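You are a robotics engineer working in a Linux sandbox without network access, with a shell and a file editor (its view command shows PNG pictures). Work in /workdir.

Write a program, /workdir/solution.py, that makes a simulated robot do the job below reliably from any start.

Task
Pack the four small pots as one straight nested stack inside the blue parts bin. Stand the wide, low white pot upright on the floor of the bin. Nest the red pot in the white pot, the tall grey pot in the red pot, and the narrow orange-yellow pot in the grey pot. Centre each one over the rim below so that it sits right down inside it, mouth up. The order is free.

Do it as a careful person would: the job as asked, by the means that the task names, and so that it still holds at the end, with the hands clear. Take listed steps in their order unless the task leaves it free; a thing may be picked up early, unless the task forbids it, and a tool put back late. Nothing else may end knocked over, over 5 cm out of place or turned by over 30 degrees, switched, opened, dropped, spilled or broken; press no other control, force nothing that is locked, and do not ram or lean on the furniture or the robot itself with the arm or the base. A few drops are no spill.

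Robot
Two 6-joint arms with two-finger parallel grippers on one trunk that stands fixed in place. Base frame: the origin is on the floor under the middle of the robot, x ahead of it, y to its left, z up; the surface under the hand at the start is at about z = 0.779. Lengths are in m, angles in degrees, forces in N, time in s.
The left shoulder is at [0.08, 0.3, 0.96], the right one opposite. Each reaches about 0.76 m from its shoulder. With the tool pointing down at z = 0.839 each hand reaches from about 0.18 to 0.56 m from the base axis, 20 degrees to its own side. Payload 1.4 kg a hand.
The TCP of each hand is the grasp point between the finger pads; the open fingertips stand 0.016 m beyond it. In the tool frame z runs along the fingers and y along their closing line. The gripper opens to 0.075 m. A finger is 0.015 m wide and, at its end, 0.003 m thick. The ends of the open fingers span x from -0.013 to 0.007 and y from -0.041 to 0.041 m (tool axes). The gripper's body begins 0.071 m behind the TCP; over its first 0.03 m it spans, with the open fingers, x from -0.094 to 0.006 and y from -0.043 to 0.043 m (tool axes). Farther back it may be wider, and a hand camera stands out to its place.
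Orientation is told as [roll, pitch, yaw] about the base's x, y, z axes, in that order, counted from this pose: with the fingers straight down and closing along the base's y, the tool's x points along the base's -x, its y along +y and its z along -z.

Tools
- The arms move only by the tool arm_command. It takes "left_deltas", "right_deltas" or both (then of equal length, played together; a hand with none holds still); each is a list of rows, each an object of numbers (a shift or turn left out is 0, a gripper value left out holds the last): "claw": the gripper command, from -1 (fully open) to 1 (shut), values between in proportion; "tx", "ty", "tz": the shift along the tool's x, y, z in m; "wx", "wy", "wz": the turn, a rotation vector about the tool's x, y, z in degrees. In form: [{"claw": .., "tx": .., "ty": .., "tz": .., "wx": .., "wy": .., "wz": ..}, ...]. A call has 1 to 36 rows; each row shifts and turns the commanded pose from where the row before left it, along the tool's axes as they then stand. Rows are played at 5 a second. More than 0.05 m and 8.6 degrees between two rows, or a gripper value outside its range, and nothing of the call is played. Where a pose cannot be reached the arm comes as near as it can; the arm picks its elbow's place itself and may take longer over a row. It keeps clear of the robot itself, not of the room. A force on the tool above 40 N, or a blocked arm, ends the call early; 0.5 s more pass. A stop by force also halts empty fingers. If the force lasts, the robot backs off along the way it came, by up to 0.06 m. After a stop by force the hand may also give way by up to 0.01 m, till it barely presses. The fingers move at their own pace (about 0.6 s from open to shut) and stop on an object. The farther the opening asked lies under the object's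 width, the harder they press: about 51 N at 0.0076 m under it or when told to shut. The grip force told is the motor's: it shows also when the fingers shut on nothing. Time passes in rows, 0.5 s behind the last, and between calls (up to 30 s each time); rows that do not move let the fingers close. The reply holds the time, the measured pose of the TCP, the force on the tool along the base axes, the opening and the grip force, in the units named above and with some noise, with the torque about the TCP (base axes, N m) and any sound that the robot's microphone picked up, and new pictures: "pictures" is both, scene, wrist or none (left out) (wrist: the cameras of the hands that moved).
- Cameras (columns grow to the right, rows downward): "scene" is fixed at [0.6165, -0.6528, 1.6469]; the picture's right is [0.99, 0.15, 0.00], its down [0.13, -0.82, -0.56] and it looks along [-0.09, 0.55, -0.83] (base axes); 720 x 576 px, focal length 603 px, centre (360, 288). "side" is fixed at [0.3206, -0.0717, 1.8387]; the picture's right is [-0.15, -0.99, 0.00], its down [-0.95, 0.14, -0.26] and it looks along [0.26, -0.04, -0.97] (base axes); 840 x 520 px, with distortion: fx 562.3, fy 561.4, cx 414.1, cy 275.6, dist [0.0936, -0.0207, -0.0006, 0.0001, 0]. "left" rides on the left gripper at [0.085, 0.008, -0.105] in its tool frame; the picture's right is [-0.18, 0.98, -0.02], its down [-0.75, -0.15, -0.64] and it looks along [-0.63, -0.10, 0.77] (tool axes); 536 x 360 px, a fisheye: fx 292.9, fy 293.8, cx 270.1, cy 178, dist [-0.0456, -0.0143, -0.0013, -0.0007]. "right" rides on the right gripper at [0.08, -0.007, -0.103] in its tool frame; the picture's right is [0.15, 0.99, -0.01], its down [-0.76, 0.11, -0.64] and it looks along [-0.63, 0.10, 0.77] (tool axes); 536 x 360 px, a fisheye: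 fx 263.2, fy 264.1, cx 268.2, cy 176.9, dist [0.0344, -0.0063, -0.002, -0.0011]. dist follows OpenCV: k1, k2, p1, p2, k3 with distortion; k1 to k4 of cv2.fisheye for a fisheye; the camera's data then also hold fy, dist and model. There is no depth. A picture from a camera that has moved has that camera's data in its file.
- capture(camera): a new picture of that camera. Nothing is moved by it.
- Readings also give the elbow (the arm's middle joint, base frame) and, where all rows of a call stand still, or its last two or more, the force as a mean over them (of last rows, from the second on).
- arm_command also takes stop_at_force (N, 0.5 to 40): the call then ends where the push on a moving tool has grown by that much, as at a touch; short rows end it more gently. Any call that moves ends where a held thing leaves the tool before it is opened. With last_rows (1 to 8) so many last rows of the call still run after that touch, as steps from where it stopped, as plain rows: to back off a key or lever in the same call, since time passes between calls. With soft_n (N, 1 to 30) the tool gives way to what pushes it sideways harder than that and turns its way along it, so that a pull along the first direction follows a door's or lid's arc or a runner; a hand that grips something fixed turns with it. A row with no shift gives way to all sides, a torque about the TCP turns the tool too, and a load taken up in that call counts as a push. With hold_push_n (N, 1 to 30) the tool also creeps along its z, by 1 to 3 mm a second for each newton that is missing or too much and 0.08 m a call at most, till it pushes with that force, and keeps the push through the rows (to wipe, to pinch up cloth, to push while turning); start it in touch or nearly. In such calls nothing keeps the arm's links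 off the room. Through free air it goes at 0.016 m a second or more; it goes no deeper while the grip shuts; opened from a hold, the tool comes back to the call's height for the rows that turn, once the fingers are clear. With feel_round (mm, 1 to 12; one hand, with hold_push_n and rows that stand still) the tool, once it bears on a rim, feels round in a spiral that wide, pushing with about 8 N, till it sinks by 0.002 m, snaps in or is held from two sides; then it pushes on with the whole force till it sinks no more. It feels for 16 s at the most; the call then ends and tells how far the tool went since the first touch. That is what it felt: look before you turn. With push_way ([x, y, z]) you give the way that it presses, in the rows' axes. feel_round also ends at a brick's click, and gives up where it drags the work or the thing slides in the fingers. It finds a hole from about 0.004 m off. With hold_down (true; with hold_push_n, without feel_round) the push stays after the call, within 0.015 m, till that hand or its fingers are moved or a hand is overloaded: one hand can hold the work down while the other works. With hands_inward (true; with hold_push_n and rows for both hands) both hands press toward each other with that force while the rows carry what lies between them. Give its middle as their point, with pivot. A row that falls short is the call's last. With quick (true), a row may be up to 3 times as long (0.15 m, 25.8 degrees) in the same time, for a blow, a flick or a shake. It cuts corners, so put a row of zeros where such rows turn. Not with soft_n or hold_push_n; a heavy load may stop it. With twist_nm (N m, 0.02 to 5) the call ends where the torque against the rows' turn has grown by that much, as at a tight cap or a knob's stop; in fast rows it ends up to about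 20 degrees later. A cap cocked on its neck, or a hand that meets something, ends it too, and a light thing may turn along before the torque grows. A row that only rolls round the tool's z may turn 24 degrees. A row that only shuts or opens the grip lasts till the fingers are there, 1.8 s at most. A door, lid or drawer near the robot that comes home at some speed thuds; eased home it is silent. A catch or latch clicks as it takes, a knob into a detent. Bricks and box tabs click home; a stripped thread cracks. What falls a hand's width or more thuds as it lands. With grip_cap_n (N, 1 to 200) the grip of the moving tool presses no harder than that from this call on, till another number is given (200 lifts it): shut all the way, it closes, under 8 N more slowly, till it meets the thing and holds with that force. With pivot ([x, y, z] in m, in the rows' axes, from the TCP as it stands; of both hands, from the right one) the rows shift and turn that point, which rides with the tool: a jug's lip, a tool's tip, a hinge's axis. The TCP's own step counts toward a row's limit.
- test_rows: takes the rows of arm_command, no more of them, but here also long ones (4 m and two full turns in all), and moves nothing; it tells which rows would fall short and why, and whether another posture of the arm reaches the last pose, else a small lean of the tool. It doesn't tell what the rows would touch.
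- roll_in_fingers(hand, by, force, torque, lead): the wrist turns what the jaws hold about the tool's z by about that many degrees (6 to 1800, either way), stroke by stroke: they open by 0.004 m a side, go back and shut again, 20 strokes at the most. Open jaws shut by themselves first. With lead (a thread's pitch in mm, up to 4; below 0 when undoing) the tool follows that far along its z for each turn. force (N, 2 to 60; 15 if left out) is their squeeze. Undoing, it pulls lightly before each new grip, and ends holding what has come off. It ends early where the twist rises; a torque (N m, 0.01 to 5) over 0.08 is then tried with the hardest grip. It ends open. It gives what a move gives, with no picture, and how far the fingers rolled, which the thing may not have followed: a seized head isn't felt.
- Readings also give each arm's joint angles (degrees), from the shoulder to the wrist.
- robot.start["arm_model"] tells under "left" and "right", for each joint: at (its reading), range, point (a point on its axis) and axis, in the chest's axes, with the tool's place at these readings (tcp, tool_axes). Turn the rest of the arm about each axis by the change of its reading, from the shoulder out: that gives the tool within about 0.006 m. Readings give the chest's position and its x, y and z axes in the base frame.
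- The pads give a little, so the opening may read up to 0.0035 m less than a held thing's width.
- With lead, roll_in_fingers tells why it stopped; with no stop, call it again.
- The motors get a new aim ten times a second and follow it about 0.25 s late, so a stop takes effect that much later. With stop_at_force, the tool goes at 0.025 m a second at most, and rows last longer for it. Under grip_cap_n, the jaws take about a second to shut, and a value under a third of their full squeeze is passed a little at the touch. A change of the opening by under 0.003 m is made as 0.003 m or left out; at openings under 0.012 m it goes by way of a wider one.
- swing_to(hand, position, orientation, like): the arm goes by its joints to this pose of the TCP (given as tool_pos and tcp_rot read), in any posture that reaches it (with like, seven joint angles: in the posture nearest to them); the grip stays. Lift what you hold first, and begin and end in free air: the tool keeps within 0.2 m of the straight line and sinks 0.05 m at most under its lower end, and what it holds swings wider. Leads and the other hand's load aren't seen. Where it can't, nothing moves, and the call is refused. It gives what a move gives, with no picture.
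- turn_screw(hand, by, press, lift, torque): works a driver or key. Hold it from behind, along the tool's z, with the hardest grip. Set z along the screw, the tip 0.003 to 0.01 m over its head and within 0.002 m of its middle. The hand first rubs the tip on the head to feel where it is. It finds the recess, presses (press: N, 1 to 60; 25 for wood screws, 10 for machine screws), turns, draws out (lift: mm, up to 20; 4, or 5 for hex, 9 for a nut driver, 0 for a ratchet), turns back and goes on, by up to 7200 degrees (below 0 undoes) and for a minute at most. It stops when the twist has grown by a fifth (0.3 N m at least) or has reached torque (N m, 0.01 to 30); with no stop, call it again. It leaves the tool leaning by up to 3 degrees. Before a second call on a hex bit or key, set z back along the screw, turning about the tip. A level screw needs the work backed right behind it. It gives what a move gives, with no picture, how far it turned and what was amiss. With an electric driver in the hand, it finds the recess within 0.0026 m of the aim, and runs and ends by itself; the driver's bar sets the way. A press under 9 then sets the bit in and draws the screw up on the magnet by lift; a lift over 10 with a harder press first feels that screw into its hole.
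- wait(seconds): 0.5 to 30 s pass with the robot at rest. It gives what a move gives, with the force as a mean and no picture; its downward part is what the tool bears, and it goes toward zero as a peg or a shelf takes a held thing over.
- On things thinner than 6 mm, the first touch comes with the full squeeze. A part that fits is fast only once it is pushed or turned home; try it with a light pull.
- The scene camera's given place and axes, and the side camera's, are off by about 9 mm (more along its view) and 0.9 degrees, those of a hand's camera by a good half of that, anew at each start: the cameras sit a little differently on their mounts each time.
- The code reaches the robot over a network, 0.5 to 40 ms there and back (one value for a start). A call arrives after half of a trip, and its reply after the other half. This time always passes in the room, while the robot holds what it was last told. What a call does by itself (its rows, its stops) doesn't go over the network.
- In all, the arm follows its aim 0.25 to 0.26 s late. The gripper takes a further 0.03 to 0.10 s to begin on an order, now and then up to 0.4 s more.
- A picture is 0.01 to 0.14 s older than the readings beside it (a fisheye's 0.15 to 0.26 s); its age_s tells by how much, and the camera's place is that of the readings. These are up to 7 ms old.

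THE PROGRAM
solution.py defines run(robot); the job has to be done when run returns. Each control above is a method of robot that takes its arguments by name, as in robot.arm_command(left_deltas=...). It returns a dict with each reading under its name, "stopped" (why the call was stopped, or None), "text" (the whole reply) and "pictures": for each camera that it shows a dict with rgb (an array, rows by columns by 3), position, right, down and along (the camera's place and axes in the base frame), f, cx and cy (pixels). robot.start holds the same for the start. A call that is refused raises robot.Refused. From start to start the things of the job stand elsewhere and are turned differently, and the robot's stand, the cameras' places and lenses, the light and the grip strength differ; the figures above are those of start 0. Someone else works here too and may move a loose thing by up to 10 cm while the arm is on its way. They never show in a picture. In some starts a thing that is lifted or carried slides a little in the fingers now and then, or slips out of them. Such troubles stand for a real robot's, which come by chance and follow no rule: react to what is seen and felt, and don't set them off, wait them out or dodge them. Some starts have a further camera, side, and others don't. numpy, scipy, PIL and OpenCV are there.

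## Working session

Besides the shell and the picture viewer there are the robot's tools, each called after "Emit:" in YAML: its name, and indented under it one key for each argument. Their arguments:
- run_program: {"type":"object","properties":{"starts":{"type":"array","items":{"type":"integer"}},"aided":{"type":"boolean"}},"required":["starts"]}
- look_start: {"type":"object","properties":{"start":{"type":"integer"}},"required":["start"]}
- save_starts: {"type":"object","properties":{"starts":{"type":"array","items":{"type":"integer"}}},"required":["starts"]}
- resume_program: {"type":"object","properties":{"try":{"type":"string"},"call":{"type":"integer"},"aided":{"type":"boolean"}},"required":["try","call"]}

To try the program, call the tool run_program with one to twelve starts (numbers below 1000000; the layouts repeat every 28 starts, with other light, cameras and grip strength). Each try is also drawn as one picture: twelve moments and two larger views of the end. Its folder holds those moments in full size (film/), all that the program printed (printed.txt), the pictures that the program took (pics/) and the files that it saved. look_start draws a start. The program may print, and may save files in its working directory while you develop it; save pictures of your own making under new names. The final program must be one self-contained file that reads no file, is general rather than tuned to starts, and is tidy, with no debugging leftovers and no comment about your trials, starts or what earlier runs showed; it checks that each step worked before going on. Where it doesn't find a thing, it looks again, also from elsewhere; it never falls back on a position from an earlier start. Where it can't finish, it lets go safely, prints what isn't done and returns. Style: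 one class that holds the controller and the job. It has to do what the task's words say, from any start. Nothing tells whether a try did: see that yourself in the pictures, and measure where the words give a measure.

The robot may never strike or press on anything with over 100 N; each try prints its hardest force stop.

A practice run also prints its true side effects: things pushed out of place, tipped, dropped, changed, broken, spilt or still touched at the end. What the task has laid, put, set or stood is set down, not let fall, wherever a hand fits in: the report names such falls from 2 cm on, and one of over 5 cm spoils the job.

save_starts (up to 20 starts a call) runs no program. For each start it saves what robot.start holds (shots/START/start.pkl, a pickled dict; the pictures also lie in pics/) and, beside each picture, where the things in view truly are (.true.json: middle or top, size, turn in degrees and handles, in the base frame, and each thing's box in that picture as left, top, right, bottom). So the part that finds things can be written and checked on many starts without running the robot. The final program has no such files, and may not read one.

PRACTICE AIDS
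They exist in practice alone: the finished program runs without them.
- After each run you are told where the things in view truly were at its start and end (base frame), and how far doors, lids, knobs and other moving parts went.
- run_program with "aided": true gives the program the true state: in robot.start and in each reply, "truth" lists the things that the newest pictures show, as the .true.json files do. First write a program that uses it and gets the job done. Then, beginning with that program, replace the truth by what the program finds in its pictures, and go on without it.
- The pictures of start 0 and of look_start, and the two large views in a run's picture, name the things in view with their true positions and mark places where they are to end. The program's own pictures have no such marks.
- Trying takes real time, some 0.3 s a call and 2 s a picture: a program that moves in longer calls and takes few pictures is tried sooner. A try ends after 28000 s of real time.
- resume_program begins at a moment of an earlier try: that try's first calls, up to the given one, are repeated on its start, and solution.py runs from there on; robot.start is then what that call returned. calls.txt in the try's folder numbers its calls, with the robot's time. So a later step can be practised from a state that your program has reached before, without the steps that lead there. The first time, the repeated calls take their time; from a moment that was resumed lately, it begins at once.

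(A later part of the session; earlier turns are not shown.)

```bash
cd /workdir && cat src/e_move.py src/f_plan.py src/z_dev.py
```

```text
    # ------------------------------------------------------------ moving

    def read_arm(self, hand):
        """Take the joint angles from the readings; a move loosens what is known of the play."""
        arm, sign = self.arms[hand], -1 if hand == "left" else 1
        angles = np.delete(self.reading[hand + "_joint angles"], 2) - [0, 0, 0, 0, 90, 0]
        q = angles * [sign, 1, 1, 1, sign, sign] * DEG
        rot = Rotation.from_euler("xyz", self.reading[hand + "_tcp_rot"], degrees=True).as_matrix()
        points, axes, pose = chain(arm.base, q)
        weight = np.array([1, 1, 1, 0.15, 0.15, 0.15])
        jacobian = (np.c_[np.cross(axes, pose[:3, 3] - points), axes] * weight).T
        miss = weight * difference(frame(self.reading[hand + "_tool_pos"], rot * [-1, 1, -1]), pose)
        q = q + np.linalg.solve(jacobian.T @ jacobian + 0.005 * np.eye(6), jacobian.T @ miss)
        moved = 0 if arm.q is None else np.abs(q - arm.q).max() / DEG
        if moved > 0.12:
            kept, slot = 0.93 * np.exp(-moved / 60), self.slots[hand, "play"]
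            self.mean[slot] *= kept
            self.cov[slot] *= kept
            self.cov[:, slot] *= kept
            self.loosen((hand, "play"), PLAY * np.sqrt(1 - kept ** 2))
        arm.q = q

    def balls(self, hand, width=None):
        """Balls that cover a hand and what it holds, in tool axes."""
        camera = self.arms[hand].mount[:3, 3] + self.value((hand, "mount"))[:3]
        balls = [hand_balls(self.reading[hand + "_width"] if width is None else width, camera)]
        for name, thing in self.things.items():
            if thing.holder == hand and width is None:
                balls.append(np.c_[apply(nudged(thing.origin, self.value(name)), corners_of(name)), np.zeros(40)])
        return np.vstack(balls)

    def arm_balls(self, hand):
        """Centres and radii of balls that cover an arm where it stands."""
        arm, balls = self.arms[hand], self.balls(hand, self.reading[hand + "_width"])
        links = polyline(chain(arm.base, arm.q)[0][1:4], (6, 6))[0]
        return np.vstack([links, apply(self.tool(hand), balls[:, :3])]), np.r_[12 * [0.038], balls[:, 3] + 0.004]

    def joints(self, hand, pose, least_bend=10 * DEG):
        """Joint readings that truly put the tool at these poses, and the reach that is left."""
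        q, spare = joints_for(self.arms[hand].base, nudged(pose, -self.value((hand, "play"))), least_bend)
        return q - self.joint_error(hand, q - self.joint_error(hand, q)), spare

    def command(self, hand, rows):
        """Play rows on one arm and take in the readings; a stop is a setback."""
        for first in range(0, len(rows), 36):
            reply = self.robot.arm_command(**{hand + "_deltas": rows[first:first + 36]})
            self.reading.update(reply)
            self.read_arm(hand)
            if reply["stopped"]:
                self.arms[hand].aim = self.arms[hand].q
                raise RuntimeError(reply["stopped"])

    def follow(self, hand, path, width=None, pressing=False):
        """Go through these joint readings, aiming ahead of each joint by its lag."""
        arm = self.arms[hand]
        path = np.vstack([arm.q, np.clip(path, *(JOINT_RANGE + [[DEG], [-DEG]]))])
        lead, aims = arm.aim - arm.q, [arm.aim]
        for q, step in zip(path[1:], np.diff(path, axis=0)):
            moving = np.clip(step / (0.2 * DEG), -1, 1)
            lead = lead + moving * arm.lag - np.abs(moving) * lead
            aims.append(q + lead)
        rows = rows_through(arm.base, np.array(aims))
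        if width is not None:
            rows[0]["claw"] = 1 - 2 * width / OPEN
        self.command(hand, rows + [{"tx": 0.0}])
        arm.aim = aims[-1]
        if not pressing:
            miss = path[-1] - arm.q
            arm.aim = arm.aim - miss + 0.6 * np.clip(miss, -1.5 * DEG, 1.5 * DEG)
            arm.lag = np.clip(arm.lag + 0.1 * moving * np.clip(miss, -DEG, DEG), 0.3 * JOINT_LAG, 2 * JOINT_LAG)

    def glide(self, hand, goal, step=0.012, pressing=False):
        """Go straight to a pose."""
        self.follow(hand, self.joints(hand, between(self.tool(hand), goal, step))[0], pressing=pressing)

    def settle(self, hand, goal, tolerance, point=(0, 0, 0)):
        """Go to a pose till this point of the tool is within the tolerance; returns what is left."""
        for _ in range(5):
            miss = (goal - self.tool(hand))[:3] @ [*point, 1]
            self.note("settle", miss * 1000)  # DEV
            if np.linalg.norm(miss / tolerance) < 1:
                return miss
            self.glide(hand, goal)
        return (goal - self.tool(hand))[:3] @ [*point, 1]

    def travel(self, hand, goal, width=None):
        """Go to a pose along a straight track, as high as the things under it demand."""
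        start = self.tool(hand)
        track = np.concatenate([start[None], between(start, goal, 0.025)])
        poses = shifted(track[:, None], np.outer(np.arange(0, 0.2, 0.01), UP))
        q = np.clip(self.joints(hand, poses, 20 * DEG)[0], *JOINT_RANGE)
        balls = self.balls(hand) if width is None else np.vstack([self.balls(hand), self.balls(hand, width)])
        tight = self.clearance(self.tool(hand, q), balls, self.obstacles(hand)) < 0.02
        levels = (tight[:, :-1] * np.arange(1, tight.shape[1])).max(1)
        levels = ndimage.maximum_filter1d(levels, 3)
        levels = np.minimum(np.maximum.accumulate(levels), np.maximum.accumulate(levels[::-1])[::-1])
        path = np.vstack([q[0, 2:levels[0]:2], q[np.arange(len(q)), levels], q[-1, :levels[-1]:2][::-1]])
        self.follow(hand, path[int(levels[0] == 0):], width)

    def fold(self, hand, toward, posture=FOLDED):
        """Draw an arm back, with its camera facing a place."""
        arm = self.arms[hand]
        way = toward - arm.base
        if np.abs(arm.q - FOLDED)[1:].max() > 35 * DEG:
            self.travel(hand, self.tool(hand, np.r_[arm.q[0], FOLDED[1:]]))
        goal = np.r_[np.arctan2(way[1], way[0]), posture[1:]]
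        if np.abs(arm.q - goal).max() > 5 * DEG:
            self.follow(hand, [goal], OPEN)

    def grip(self, hand, width):
        self.command(hand, [{"claw": 1 - 2 * width / OPEN}, {"tx": 0.0}])
        return self.reading[hand + "_width"]

    # ------------------------------------------------------------ planning

    def obstacles(self, hand, without=()):
        """A search tree over the other arm and the things at rest."""
        centres, radii = self.arm_balls(HANDS[hand == "left"])
        clouds = [(centres[:, None] + radii[:, None, None] * unit(grid(*3 * [(-1, 0, 1)]))).reshape(-1, 3)]
        clouds += [apply(self.pose(name), self.scale(name) * surface_of(name))
                   for name, thing in self.things.items() if not thing.holder and name not in without]
        return cKDTree(np.vstack(clouds))

    def clearance(self, poses, balls, obstacles):
        centres = apply(poses, balls[:, :3])
        gaps = np.minimum(obstacles.query(centres, distance_upper_bound=0.065)[0], centres[..., 2] - self.bench() + 0.008)
        return (gaps - balls[:, 3]).min(-1)

    def beyond(self, points, with_robot):
        """How far points lie outside the ground that the things (and the robot) show to be free."""
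        ground = list(self.footprints)
        if with_robot:
            ground += [arm.base + 0.2 * about(2, 2 * np.pi * midpoints(12))[..., 0] for arm in self.arms.values()]
        sides = ConvexHull(np.vstack(ground)[:, :2]).equations
        return (points[..., :2] @ sides[:, :2].T + sides[:, 2]).max(-1)

    def stances(self, hand, name, pots, taking, lift, without=(), sway=0):
        """For each pose of a pot and each grasp: the cost of the best heading, and that heading.

        The hand has to come down by the lift, and to sway by so many headings either way.
        """
        grasps, obstacles = grasps_of(name), self.obstacles(hand, (name, *without))
        headings = np.arange(0, 360, 6) * DEG
        costs = np.zeros((len(pots), len(grasps), len(headings)))
        for cost, grasp in zip(np.swapaxes(costs, 0, 1), grasps):
            poses = pots[:, None] @ frame(rot=about(2, headings)) @ grasp.pose
            for height in (0, lift):
                q, spare = self.joints(hand, shifted(poses, height * UP))
                margin = np.minimum(q - JOINT_RANGE[0], JOINT_RANGE[1] - q).min(-1)
                np.maximum(cost, 0.02 / np.maximum(spare + 0.002, 0.002) + steeply((0.003 - spare) / 0.001)
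                           + steeply((10 * DEG - margin) / (2 * DEG)) + 0.3 * (q[..., 4:] ** 2).sum(-1), out=cost)
            near = cost < HOPELESS
            if near.any():
                balls = self.balls(hand, grasp.wide if taking else grasp.free)
                outside = (self.beyond(apply(poses[near], balls[:, :3]), True) + balls[:, 3]).max(-1)
                cost[near] += (steeply((0.011 - self.clearance(poses[near], balls, obstacles)) / 0.004)
                               + steeply((outside - 0.022) / 0.01))
        costs = ndimage.uniform_filter1d(costs, 2 * sway + 1, mode="wrap")
        return costs.min(-1), headings[costs.argmin(-1)]

    def final_stances(self, hand, name, spots):
        """The stances for setting a pot into its place in a stack at each of these spots."""
        below, order = BELOW[name][0], list(POTS)
        rest = self.bench() + sum(BELOW[pot][1] for pot in order[:order.index(name) + 1])
        entry = rest + (0.03 if below == "bin" else POTS[below][2])
        level = max(rest, entry + 0.007 - POTS[name][2])
        pots = frame(np.c_[spots[:, :2], np.full(len(spots), level)])
        return self.stances(hand, name, pots, False, entry - level, order[:order.index(name)],
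                            2 * (name in ("grey", "orange")))

    def pick_stances(self, hand, name):
        costs, headings = self.stances(hand, name, self.pose(name)[None], True, 0.02)
        return costs[0] + [grasp.cost for grasp in grasps_of(name)], headings[0]

    def choose_spot(self):
        """The place on the bin's floor to which all four pots are brought most easily."""
        room = self.scale("bin") * np.array(BIN[:2]) - POTS["white"][0] - 0.013
        local = grid(np.linspace(-1, 1, 3), np.linspace(-1, 1, 7), [0])
        spots = apply(self.pose("bin"), local * [*room, 0])
        total = 0.7 * (local ** 4).sum(1)
        for name in POTS:
            picks = np.array([self.pick_stances(hand, name)[0] for hand in HANDS])
            finals = np.array([self.final_stances(hand, name, spots)[0] for hand in HANDS])
            total += np.minimum((picks[:, None] + finals).min((0, 2)), picks.min() + 2 * REGRASP + finals.min((0, 2)))
        self.note("spot", local[total.argmin()], total.min())  # DEV
        return spots[total.argmin()]

    def free_spots(self, name):
        """Places on the bench where a pot can be set down on its way, with a cost for each."""
        ground = np.vstack(self.footprints)
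        spots = grid(*(np.arange(ground[:, k].min(), ground[:, k].max(), 0.025) for k in (0, 1)), [self.bench()])
        gaps = self.obstacles("left", [name]).query(spots + 0.04 * UP)[0] - POTS[name][0]
        costs = steeply((0.03 - gaps) / 0.008) + steeply((self.beyond(spots, False) + 0.035) / 0.01)
        return spots[costs < 6], costs[costs < 6]

    def plan(self, name, spot):
        """The next transfer of a pot toward the stack: straight there, or to a place for a new grasp."""
        picks, takes = np.swapaxes([self.pick_stances(hand, name) for hand in HANDS], 0, 1)
        finals, leaves = np.swapaxes([self.final_stances(hand, name, spot[None]) for hand in HANDS], 0, 1)
        totals, spots = picks[:, None] + finals, spot[None]
        if totals.min() > picks.min() + finals.min() + REGRASP:
            stops, costs = self.free_spots(name)
            visits, turns = np.swapaxes([self.stances(hand, name, frame(stops), True, 0.02) for hand in HANDS], 0, 1)
            onward = (visits + [grasp.cost for grasp in grasps_of(name)]
                      + np.minimum(finals, finals.min() + 3 * REGRASP)).min((0, 2))
            totals = np.hstack([totals, picks[:, None] + visits + (REGRASP + costs + onward)[:, None]])
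            leaves, spots = np.hstack([leaves, turns]), np.vstack([spots, stops])
        h, s, g = np.unravel_index(totals.argmin(), totals.shape)
        self.note("plan", name, HANDS[h], "final" if s == 0 else spots[s], "tilt", round(grasps_of(name)[g].tilt / DEG), "side", grasps_of(name)[g].side, "gcost %.1f pick %.1f total %.1f direct %.1f" % (grasps_of(name)[g].cost, picks[h, g], totals.min(), totals[:, 0].min()))  # DEV
        if totals.min() > HOPELESS:
            raise RuntimeError(f"no hand can bring the {name} pot to the stack")
        return SimpleNamespace(name=name, hand=HANDS[h], grasp=grasps_of(name)[g], take=takes[h, g],
                               leave=leaves[h, s, g], spot=spots[s], final=s == 0)
    def note(self, *words):  # DEV
        with open("log.txt", "a") as f, np.printoptions(precision=4, suppress=True, linewidth=200): print(self.reading["clock"], *words, file=f)  # DEV
```

```bash
cd /workdir && cat exp/dev.py && echo ------- && cat exp/probe.py && echo ------- && cat exp/p1.py && echo ------ && cat exp/t1.py && echo ----- && cat exp/t2.py
```

```text
# ================================================================ dev harness
import pickle, traceback
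NAMES={'oil pot':'white','spare pot':'red','brush jar':'grey','resin pot':'orange','tote':'tote','parts bin':'bin'}
class Recorder:
    def __init__(s, robot):
        s._r=robot; s.start=robot.start; s.Refused=robot.Refused; s.log=[('start',{},dict(robot.start))]; s.T={}; s._t(robot.start); s.snaps=[]
    def _t(s,r):
        for o in r.get('truth') or []: s.T[NAMES.get(o['name'],o['name'])]=o
    def __getattr__(s,n):
        def f(**k):
            r=getattr(s._r,n)(**k); s.log.append((n,k,dict(r))); s._t(r); return r
        return f
    def save(s): pickle.dump(s.log,open('log.pkl','wb')); pickle.dump(s.snaps,open('snaps.pkl','wb'))
def ori(az,tilt,roll=0): return about(2,az*DEG)@about(1,-tilt*DEG)@np.diag([-1.,1,-1])@about(2,roll*DEG)
-------
class Probe(PotPacker):
    def foot(s,n):
        o=s.robot.T[n]; return np.r_[o['centre'][:2],o['foot_top_z'][0]]
    def setup(s):
        T=s.robot.T; s.believe('bench',[.0003],[T['red']['foot_top_z'][0]]); s.zt=s.bench()
        for h in HANDS: s.calibrate_mount(h,s.robot.start['pictures'][h])
        s.locate('bin',frame(s.foot('bin'),about(2,T['bin']['yaw']*DEG)),[.0005,.0005,0,0,0,.01])
        for n in POTS: s.sync(n)
        for h in HANDS:
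            s.glide(h,shifted(s.tool(h),.09*UP),.03); s.follow(h,[np.array([0,-40,130,50,0,0])*DEG]); s.look(h)
    def sync(s,n): s.locate(n,frame(s.foot(n)),[.0004,.0004,.0003,0,0,0])
    def look(s,h,names=None):
        v=s.view(h,s.robot.capture(camera=h)['pictures'][h])
        return {n:s.register(v,n) for n in names or s.things}
    def say(s,h,tag,*names):
        R=s.reading; t=s.tool(h)
        s.note('##',tag,len(s.robot.log)-1,'tcp',t[:3,3]-s.zt*UP,'z',t[:3,2].round(2),'F',R[h+'_wrist_force'],'w',R[h+'_width'],R[h+'_gripper_force'],R['stopped'],'q',(s.arms[h].q/DEG).round(0))
        for n in names:
            o=s.robot.T[n]; s.note('##      ',n,np.array(o['centre'])-s.zt*UP,'yaw',o['yaw'],'tilt',o['tilt'],np.array(o['foot_top_z'])-s.zt)
    def to(s,h,pose,n=1,**k):
        s.follow(h,[s.joints(h,pose)[0]],**k)
        for i in range(n): s.look(h); s.glide(h,pose)
        s.note('## miss',difference(pose,s.tool(h))*[1e3,1e3,1e3,57,57,57])
    def az(s,h,p): d=p-s.arms[h].base; return np.arctan2(d[1],d[0])/DEG
    def spread(s,h,w0):
        for w in np.arange(w0,.0751,.0032):
            if s.grip(h,w)<w-.0012: break
        s.note('## spread',w,s.reading[h+'_width'])
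    def c(s,n): return np.array(s.robot.T[n]['centre'])
    def rel(s,a,b): return (s.robot.T[a]['yaw']-s.robot.T[b]['yaw']+18)%36-18
    def brief(s,h,tag,a,b):
        T=s.robot.T; s.note('##',tag,'d',((s.c(a)-s.c(b))*1e3)[:2].round(),'foot %.0f'%((s.c(a)[2]-POTS[a][2]/2-s.c(b)[2]+POTS[b][2]/2)*1e3),'rel',s.rel(a,b),'tilt',T[a]['tilt'],T[b]['tilt'],b,(s.c(b)-s.zt*UP),T[b]['yaw'],'F',s.reading[h+'_wrist_force'],s.reading[h+'_width'],'tcpz %.4f'%(s.tool(h)[2,3]-s.zt))
    def spin(s,pose,c,a,dz=0): return frame(c+dz*UP,about(2,a*DEG))@frame(-c)@pose
def run(robot):
    r=Recorder(robot)
    try: p=Probe(r); p.setup(); job(p)
    except Exception: print(traceback.format_exc())
    r.save()
-------
def job(s):
    names=('red','white') if s.foot('white')[1]>.7 else ('grey','red')
    h='left' if s.foot('white')[1]>.7 else 'right'
    for n in names:
        rim,ft,H=POTS[n]
        for kind,tilt,d in (('rim',45,.02),('rim',55,.016),('rim',55,.011),('rim',62,.013),('rim',68,.011),('in',45,.014),('in',55,.012),('in',62,.012)):
            o=s.foot(n); az=s.az(h,o); R=ori(az,tilt,0); u=unit(R[:,2]*[1,1,0]); y=R[:,1]; L=d*np.tan(tilt*DEG)+.003
            if kind=='rim': R=turn(-u*(rim-ft)/H)@R
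            tip=o+(H-d)*UP+u*.45*L+(y*(rim-.002) if kind=='rim' else 0); g=frame(tip-R@[.006,0,.0165],R)
            if s.joints(h,shifted(g,.03*UP))[1]<.005: continue
            w=.03 if kind=='rim' else 2*rim-.036
            s.to(h,shifted(g,.07*UP-.02*u),1,width=w); s.to(h,shifted(g,.025*UP),2)
            s.glide(h,g,.005,stop_at_force=14); e=difference(g,s.tool(h))[:3]*1e3
            if kind=='rim': s.grip(h,0)
            else: s.spread(h,w+.007)
            T=s.robot.T; a=(T[n]['tilt'],((s.c(n)-o)@np.c_[u,y]*1e3).round()); p=s.tool(h)
            s.glide(h,shifted(p,.025*UP),.01); s.robot.capture(camera=h); s.robot.wait(seconds=5)
            s.note('#### ',n,kind,tilt,d,'err',e.round(1),'shut',a,'lift tilt',T[n]['tilt'],'moved',((s.c(n)-o-H/2*UP-(s.tool(h)-p)[:3,3])@np.c_[u,y,UP]*1e3).round(),'w',s.reading[h+'_width'],'q',(s.arms[h].q/DEG).round())
            s.glide(h,p,.005,stop_at_force=14); s.grip(h,w); s.glide(h,shifted(g,.05*UP),.01); s.say(h,'down',n); s.sync(n)
        s.to(h,shifted(g,.12*UP-.05*u),0)
------
import sys,os,pickle,time; sys.path[:0]=['exp','.']
from vis import loadtruth
from sol_dev import *
np.set_printoptions(precision=1,suppress=True,linewidth=220)
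for s in sys.argv[2:]:
    t0=time.time(); st=pickle.load(open(f'shots/{s}/start.pkl','rb')); T=loadtruth(s)
    if sys.argv[1]=='noside': del st['pictures']['side']
    p=PotPacker(SimpleNamespace(start=st)); log=[]; p.note=lambda *w: log.append(w)
    for h in HANDS: p.calibrate_mount(h,st['pictures'][h])
    views=[p.view(c,st['pictures'][c]) for c in p.fixed]
    pose,sc=p.find_bin(views); p.locate('bin',pose,[.02,.02,0,0,0,.1]); r=[p.register(v,'bin') for v in views]
    out=f"{s} bin {sc:.2f} {(p.pose('bin')[:2,3]-T['tote']['top'][:2])*1000} {(np.degrees(np.arctan2(p.pose('bin')[1,0],p.pose('bin')[0,0]))-T['tote']['yaw']+180)%360-180:.0f}"
    for n in('red','orange','grey','white'):
        foot,sc=p.find_pot(views,n,p.pose('bin')[:3,3],.65); second=log[-1][-1]; p.locate(n,frame(foot),[.015,.015,0,0,0,0]); r+=[p.register(v,n) for v in views]
        out+=f" |{n[0]} {sc:.2f}/{second:.2f} {((p.pose(n)[:2,3]-T[n]['centre'][:2])*1000).round().astype(int)}"
    print(out,'z %.1f'%((p.bench()-T['red']['foot_top_z'][0])*1000),''.join({True:'+',False:'X',None:'.'}[a] for a in r),' '.join('%d'%(w[3]*100) for w in log if w[0]=='fit'),'%.0fs'%(time.time()-t0),flush=True)
-----
import sys,os,pickle,time; sys.path[:0]=['exp','.']
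from vis import loadtruth
from sol_dev import *
np.set_printoptions(precision=2,suppress=True,linewidth=220)
def make(s):
    st=pickle.load(open(f'shots/{s}/start.pkl','rb')); T=loadtruth(s)
    p=PotPacker(SimpleNamespace(start=st)); p.note=lambda *w: print('   ',*w)
    z=T['red']['foot_top_z'][0]; p.believe('bench',[.001],[z])
    p.believe(('bin','scale'),[.001],[T['tote']['size'][1]/.212])
    p.locate('bin',frame([*T['tote']['top'][:2],z],about(2,T['tote']['yaw']*DEG)),np.zeros(6))
    for n in POTS: p.locate(n,frame([*T[n]['centre'][:2],z]),np.zeros(6))
    p.footprints=[apply(p.pose(n),corners_of(n)) for n in p.things]
    for h in HANDS:
        w=p.pose('bin')[:3,3]-p.arms[h].base; p.arms[h].q=np.r_[np.arctan2(w[1],w[0]),FOLDED[1:]]
    return p
if __name__=='__main__':
  for s in sys.argv[1:]:
    t0=time.time(); p=make(s); print('start',s); spot=p.choose_spot(); z=p.bench()
    for n in POTS:
        z+=BELOW[n][1]
        for k in range(4):
            try: m=p.plan(n,spot)
            except RuntimeError as e: print('   FAIL',e); break
            if m.final: break
            p.locate(n,frame(m.spot),np.zeros(6))
        p.locate(n,frame([*spot[:2],z]),np.zeros(6))
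    print('    %.0fs'%(time.time()-t0),flush=True)
```

```bash
cd /workdir && cat show.py && export OMP_NUM_THREADS=1 && python3 show.py 2>&1 | head -60; cat shots/0/pics/*scene.true.json | head -120; ls shots/0/pics; for s in $(ls shots); do echo -n "$s:$(ls shots/$s/pics | grep -c side.png) "; done
```

```text
import json,pickle,sys,glob,os,numpy as np
N={'oil pot':'W','spare pot':'R','brush jar':'G','resin pot':'O','tote':'B'}
for s in sorted(int(x) for x in os.listdir('shots')):
    T={}
    for f in glob.glob(f'shots/{s}/pics/*.true.json'):
        for o in json.load(open(f))['things']: T[o['name']]=o
    d=pickle.load(open(f'shots/{s}/start.pkl','rb'))
    out=f"{s:3d} {'S' if 'side' in d['pictures'] else '-'} z0={d['left_tool_pos'][2]:.2f},{d['right_tool_pos'][2]:.2f} "
    for n,k in N.items():
        o=T[n]; c=o.get('centre',o.get('top'))
        out+=f"{k}({c[0]:.2f},{c[1]:+.2f}) {np.hypot(c[0]-.06,c[1]-.3):.2f}/{np.hypot(c[0]-.06,c[1]+.3):.2f} "
    print(out,T['tote']['yaw'],[n for n in T if n not in N and n!='parts bin'], T['oil pot']['size'][0],T['resin pot']['size'][0])
  0 S z0=0.89,0.88 W(0.51,-0.00) 0.54/0.54 R(0.68,-0.43) 0.96/0.63 G(0.74,-0.26) 0.88/0.68 O(0.76,-0.01) 0.77/0.76 B(0.53,-0.21) 0.70/0.48  -87.0 [] 0.09 0.066
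  1 S z0=0.89,0.89 W(0.55,+0.09) 0.54/0.63 R(0.65,-0.39) 0.91/0.60 G(0.76,-0.30) 0.92/0.70 O(0.77,+0.12) 0.73/0.83 B(0.56,-0.19) 0.70/0.51  108.0 [] 0.09 0.066
  2 S z0=0.89,0.88 W(0.35,+0.55) 0.39/0.90 R(0.60,+0.23) 0.55/0.76 G(0.70,+0.50) 0.68/1.03 O(0.51,+0.69) 0.60/1.09 B(0.45,+0.35) 0.39/0.76  53.0 [] 0.09 0.066
  3 S z0=0.89,0.88 W(0.51,+0.53) 0.50/0.94 R(0.59,+0.00) 0.61/0.61 G(0.73,+0.05) 0.72/0.76 O(0.63,+0.53) 0.62/1.00 B(0.43,+0.27) 0.38/0.68  -99.0 [] 0.09 0.066
  4 S z0=0.89,0.88 W(0.63,+0.32) 0.57/0.84 R(0.62,-0.33) 0.84/0.56 G(0.78,-0.24) 0.90/0.72 O(0.82,+0.21) 0.76/0.91 B(0.59,-0.04) 0.63/0.59  136.0 [] 0.09 0.066
  5 S z0=0.89,0.88 W(0.49,+0.38) 0.44/0.81 R(0.56,-0.11) 0.65/0.54 G(0.70,-0.10) 0.75/0.67 O(0.62,+0.28) 0.56/0.81 B(0.63,+0.12) 0.60/0.71  3.0 [] 0.09 0.066
  6 S z0=0.89,0.88 W(0.33,+0.57) 0.38/0.91 R(0.71,+0.17) 0.67/0.81 G(0.68,+0.52) 0.66/1.03 O(0.40,+0.69) 0.52/1.05 B(0.50,+0.31) 0.44/0.75  50.0 [] 0.09 0.066
  7 S z0=0.89,0.88 W(0.14,+0.83) 0.53/1.13 R(0.59,+0.34) 0.54/0.83 G(0.56,+0.56) 0.56/0.99 O(0.23,+0.77) 0.50/1.08 B(0.32,+0.49) 0.32/0.83  -59.0 [] 0.09 0.066
  8 S z0=0.88,0.88 W(0.31,+0.11) 0.32/0.48 R(0.68,-0.14) 0.77/0.64 G(0.71,+0.07) 0.69/0.75 O(0.52,+0.19) 0.47/0.67 B(0.50,-0.09) 0.59/0.48  -30.0 [] 0.09 0.066
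  9 S z0=0.88,0.88 W(0.66,-0.31) 0.86/0.60 R(0.31,-0.72) 1.05/0.48 G(0.47,-0.75) 1.13/0.61 O(0.70,-0.54) 1.05/0.68 B(0.50,-0.44) 0.86/0.46  102.0 [] 0.09 0.066
 10 S z0=0.88,0.88 W(0.47,+0.51) 0.47/0.91 R(0.47,-0.14) 0.60/0.43 G(0.71,-0.08) 0.75/0.69 O(0.64,+0.49) 0.61/0.98 B(0.54,+0.32) 0.48/0.78  97.0 [] 0.09 0.066
 11 S z0=0.89,0.88 W(0.59,+0.17) 0.54/0.71 R(0.60,-0.17) 0.71/0.56 G(0.73,-0.33) 0.92/0.67 O(0.72,+0.26) 0.66/0.87 B(0.58,-0.02) 0.61/0.59  -76.0 [] 0.09 0.066
 12 S z0=0.89,0.88 W(0.67,-0.20) 0.79/0.62 R(0.42,-0.60) 0.97/0.47 G(0.47,-0.68) 1.06/0.56 O(0.76,-0.34) 0.95/0.70 B(0.55,-0.42) 0.87/0.50  155.0 [] 0.09 0.066
 13 S z0=0.89,0.88 W(0.57,+0.16) 0.53/0.69 R(0.55,-0.43) 0.88/0.51 G(0.74,-0.39) 0.97/0.69 O(0.76,+0.07) 0.73/0.79 B(0.59,-0.11) 0.67/0.56  60.0 [] 0.09 0.066
 14 S z0=0.89,0.88 W(0.79,+0.06) 0.77/0.82 R(0.46,-0.27) 0.69/0.40 G(0.54,-0.36) 0.81/0.48 O(0.71,-0.15) 0.79/0.67 B(0.59,-0.01) 0.61/0.60  -103.0 [] 0.09 0.066
 15 S z0=0.89,0.88 W(0.51,+0.24) 0.45/0.70 R(0.60,-0.14) 0.69/0.56 G(0.77,-0.26) 0.90/0.71 O(0.68,+0.29) 0.62/0.86 B(0.72,+0.06) 0.71/0.76  81.0 [] 0.09 0.066
 16 S z0=0.89,0.88 W(0.69,+0.13) 0.65/0.76 R(0.53,-0.39) 0.83/0.48 G(0.66,-0.34) 0.88/0.61 O(0.81,+0.11) 0.77/0.85 B(0.62,-0.17) 0.73/0.58  59.0 [] 0.09 0.066
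 17 S z0=0.88,0.88 W(0.57,+0.02) 0.58/0.61 R(0.48,-0.48) 0.88/0.46 G(0.57,-0.30) 0.79/0.51 O(0.63,-0.19) 0.76/0.58 B(0.38,-0.24) 0.62/0.33  -143.0 [] 0.09 0.066
 18 S z0=0.89,0.88 W(0.63,-0.02) 0.66/0.64 R(0.42,-0.54) 0.91/0.43 G(0.59,-0.60) 1.04/0.61 O(0.70,-0.19) 0.80/0.65 B(0.47,-0.30) 0.72/0.41  87.0 [] 0.09 0.066
 19 S z0=0.89,0.88 W(0.62,+0.27) 0.56/0.80 R(0.62,-0.41) 0.91/0.58 G(0.72,-0.12) 0.78/0.68 O(0.73,-0.01) 0.74/0.73 B(0.54,-0.08) 0.61/0.52  -8.0 [] 0.09 0.066
 20 S z0=0.89,0.88 W(0.56,+0.28) 0.50/0.77 R(0.61,-0.30) 0.82/0.55 G(0.68,-0.15) 0.77/0.64 O(0.75,+0.26) 0.69/0.89 B(0.75,+0.05) 0.73/0.77  20.0 [] 0.09 0.066
 21 S z0=0.88,0.88 W(0.70,+0.34) 0.65/0.91 R(0.75,-0.28) 0.90/0.69 G(0.76,-0.16) 0.84/0.72 O(0.79,+0.20) 0.74/0.88 B(0.55,-0.01) 0.58/0.57  -11.0 [] 0.09 0.066
 22 S z0=0.89,0.88 W(0.36,+0.74) 0.53/1.08 R(0.56,+0.20) 0.51/0.71 G(0.69,+0.45) 0.64/0.98 O(0.57,+0.65) 0.62/1.08 B(0.49,+0.43) 0.45/0.85  39.0 [] 0.09 0.066
 23 S z0=0.89,0.88 W(0.62,-0.33) 0.84/0.56 R(0.27,-0.66) 0.98/0.42 G(0.44,-0.69) 1.06/0.54 O(0.69,-0.42) 0.96/0.64 B(0.37,-0.47) 0.83/0.35  150.0 [] 0.09 0.066
 24 S z0=0.89,0.88 W(0.59,+0.36) 0.53/0.84 R(0.52,-0.17) 0.65/0.48 G(0.75,-0.09) 0.80/0.72 O(0.81,+0.15) 0.77/0.88 B(0.58,+0.02) 0.59/0.61  -95.0 [] 0.09 0.066
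 25 S z0=0.88,0.88 W(0.20,+0.74) 0.46/1.05 R(0.48,+0.26) 0.43/0.70 G(0.69,+0.44) 0.64/0.97 O(0.34,+0.77) 0.55/1.11 B(0.40,+0.48) 0.38/0.85  108.0 [] 0.09 0.066
 26 S z0=0.89,0.88 W(0.58,+0.17) 0.54/0.70 R(0.61,-0.54) 1.00/0.59 G(0.77,-0.29) 0.92/0.71 O(0.77,-0.02) 0.77/0.76 B(0.55,-0.17) 0.68/0.51  120.0 [] 0.09 0.066
 27 S z0=0.89,0.88 W(0.61,+0.19) 0.56/0.74 R(0.66,-0.28) 0.83/0.60 G(0.77,-0.16) 0.85/0.72 O(0.81,+0.31) 0.75/0.96 B(0.61,+0.00) 0.63/0.63  -70.0 [] 0.09 0.066
 28 S z0=0.89,0.88 W(0.51,-0.00) 0.54/0.54 R(0.68,-0.43) 0.96/0.63 G(0.74,-0.26) 0.88/0.68 O(0.76,-0.01) 0.77/0.76 B(0.53,-0.21) 0.70/0.48  -87.0 [] 0.09 0.066
 29 S z0=0.89,0.89 W(0.55,+0.09) 0.54/0.63 R(0.65,-0.39) 0.91/0.60 G(0.76,-0.30) 0.92/0.70 O(0.77,+0.12) 0.73/0.83 B(0.56,-0.19) 0.70/0.51  108.0 [] 0.09 0.066
 43 S z0=0.89,0.88 W(0.51,+0.24) 0.45/0.70 R(0.60,-0.14) 0.69/0.56 G(0.77,-0.26) 0.90/0.71 O(0.68,+0.29) 0.62/0.86 B(0.72,+0.06) 0.71/0.76  81.0 [] 0.09 0.066
 44 S z0=0.88,0.88 W(0.69,+0.13) 0.65/0.76 R(0.53,-0.39) 0.83/0.48 G(0.66,-0.34) 0.88/0.61 O(0.81,+0.11) 0.77/0.85 B(0.62,-0.17) 0.73/0.58  59.0 [] 0.09 0.066
1016 S z0=0.88,0.88 W(0.31,+0.11) 0.32/0.48 R(0.68,-0.14) 0.77/0.64 G(0.71,+0.07) 0.69/0.75 O(0.52,+0.19) 0.47/0.67 B(0.50,-0.09) 0.59/0.48  -30.0 [] 0.09 0.066
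50015 S z0=0.89,0.88 W(0.14,+0.83) 0.53/1.13 R(0.59,+0.34) 0.54/0.83 G(0.56,+0.56) 0.56/0.99 O(0.23,+0.77) 0.50/1.08 B(0.32,+0.49) 0.32/0.83  -59.0 [] 0.09 0.066
{"time_s": 0.0, "things": [{"name": "oil pot", "centre": [0.509, -0.004, 0.804], "size": [0.09, 0.086, 0.05], "yaw": -132.0, "tilt": 0, "foot_top_z": [0.779, 0.83], "box": [327, 207, 379, 261]}, {"name": "tote", "top": [0.533, -0.211, 0.783], "size": [0.134, 0.212], "yaw": -87.0}, {"name": "spare pot", "centre": [0.678, -0.433, 0.814], "size": [0.08, 0.076, 0.07], "yaw": 179.0, "tilt": 0, "foot_top_z": [0.779, 0.849], "box": [397, 456, 458, 525]}, {"name": "brush jar", "centre": [0.741, -0.26, 0.834], "size": [0.074, 0.07, 0.11], "yaw": 27.0, "tilt": 0, "foot_top_z": [0.779, 0.889], "box": [454, 338, 513, 412]}, {"name": "resin pot", "centre": [0.762, -0.014, 0.819], "size": [0.066, 0.063, 0.08], "yaw": -175.0, "tilt": 0, "foot_top_z": [0.779, 0.859], "box": [477, 223, 522, 279]}, {"name": "parts bin", "centre": [0.533, -0.211, 0.837], "size": [0.146, 0.223, 0.116], "yaw": -87.0, "tilt": 0, "foot_top_z": [0.779, 0.896], "box": [266, 265, 424, 395]}]}000_left.json
000_left.png
000_left.true.json
000_right.json
000_right.png
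000_right.true.json
000_scene.json
000_scene.png
000_scene.true.json
000_side.json
000_side.png
000_side.true.json
0:1 1:1 10:1 1016:1 11:1 12:1 13:1 14:1 15:1 16:1 17:1 18:1 19:1 2:1 20:1 21:1 22:1 23:1 24:1 25:1 26:1 27:1 28:1 29:1 3:1 4:1 43:1 44:1 5:1 50015:1 6:1 7:1 8:1 9:1 
```

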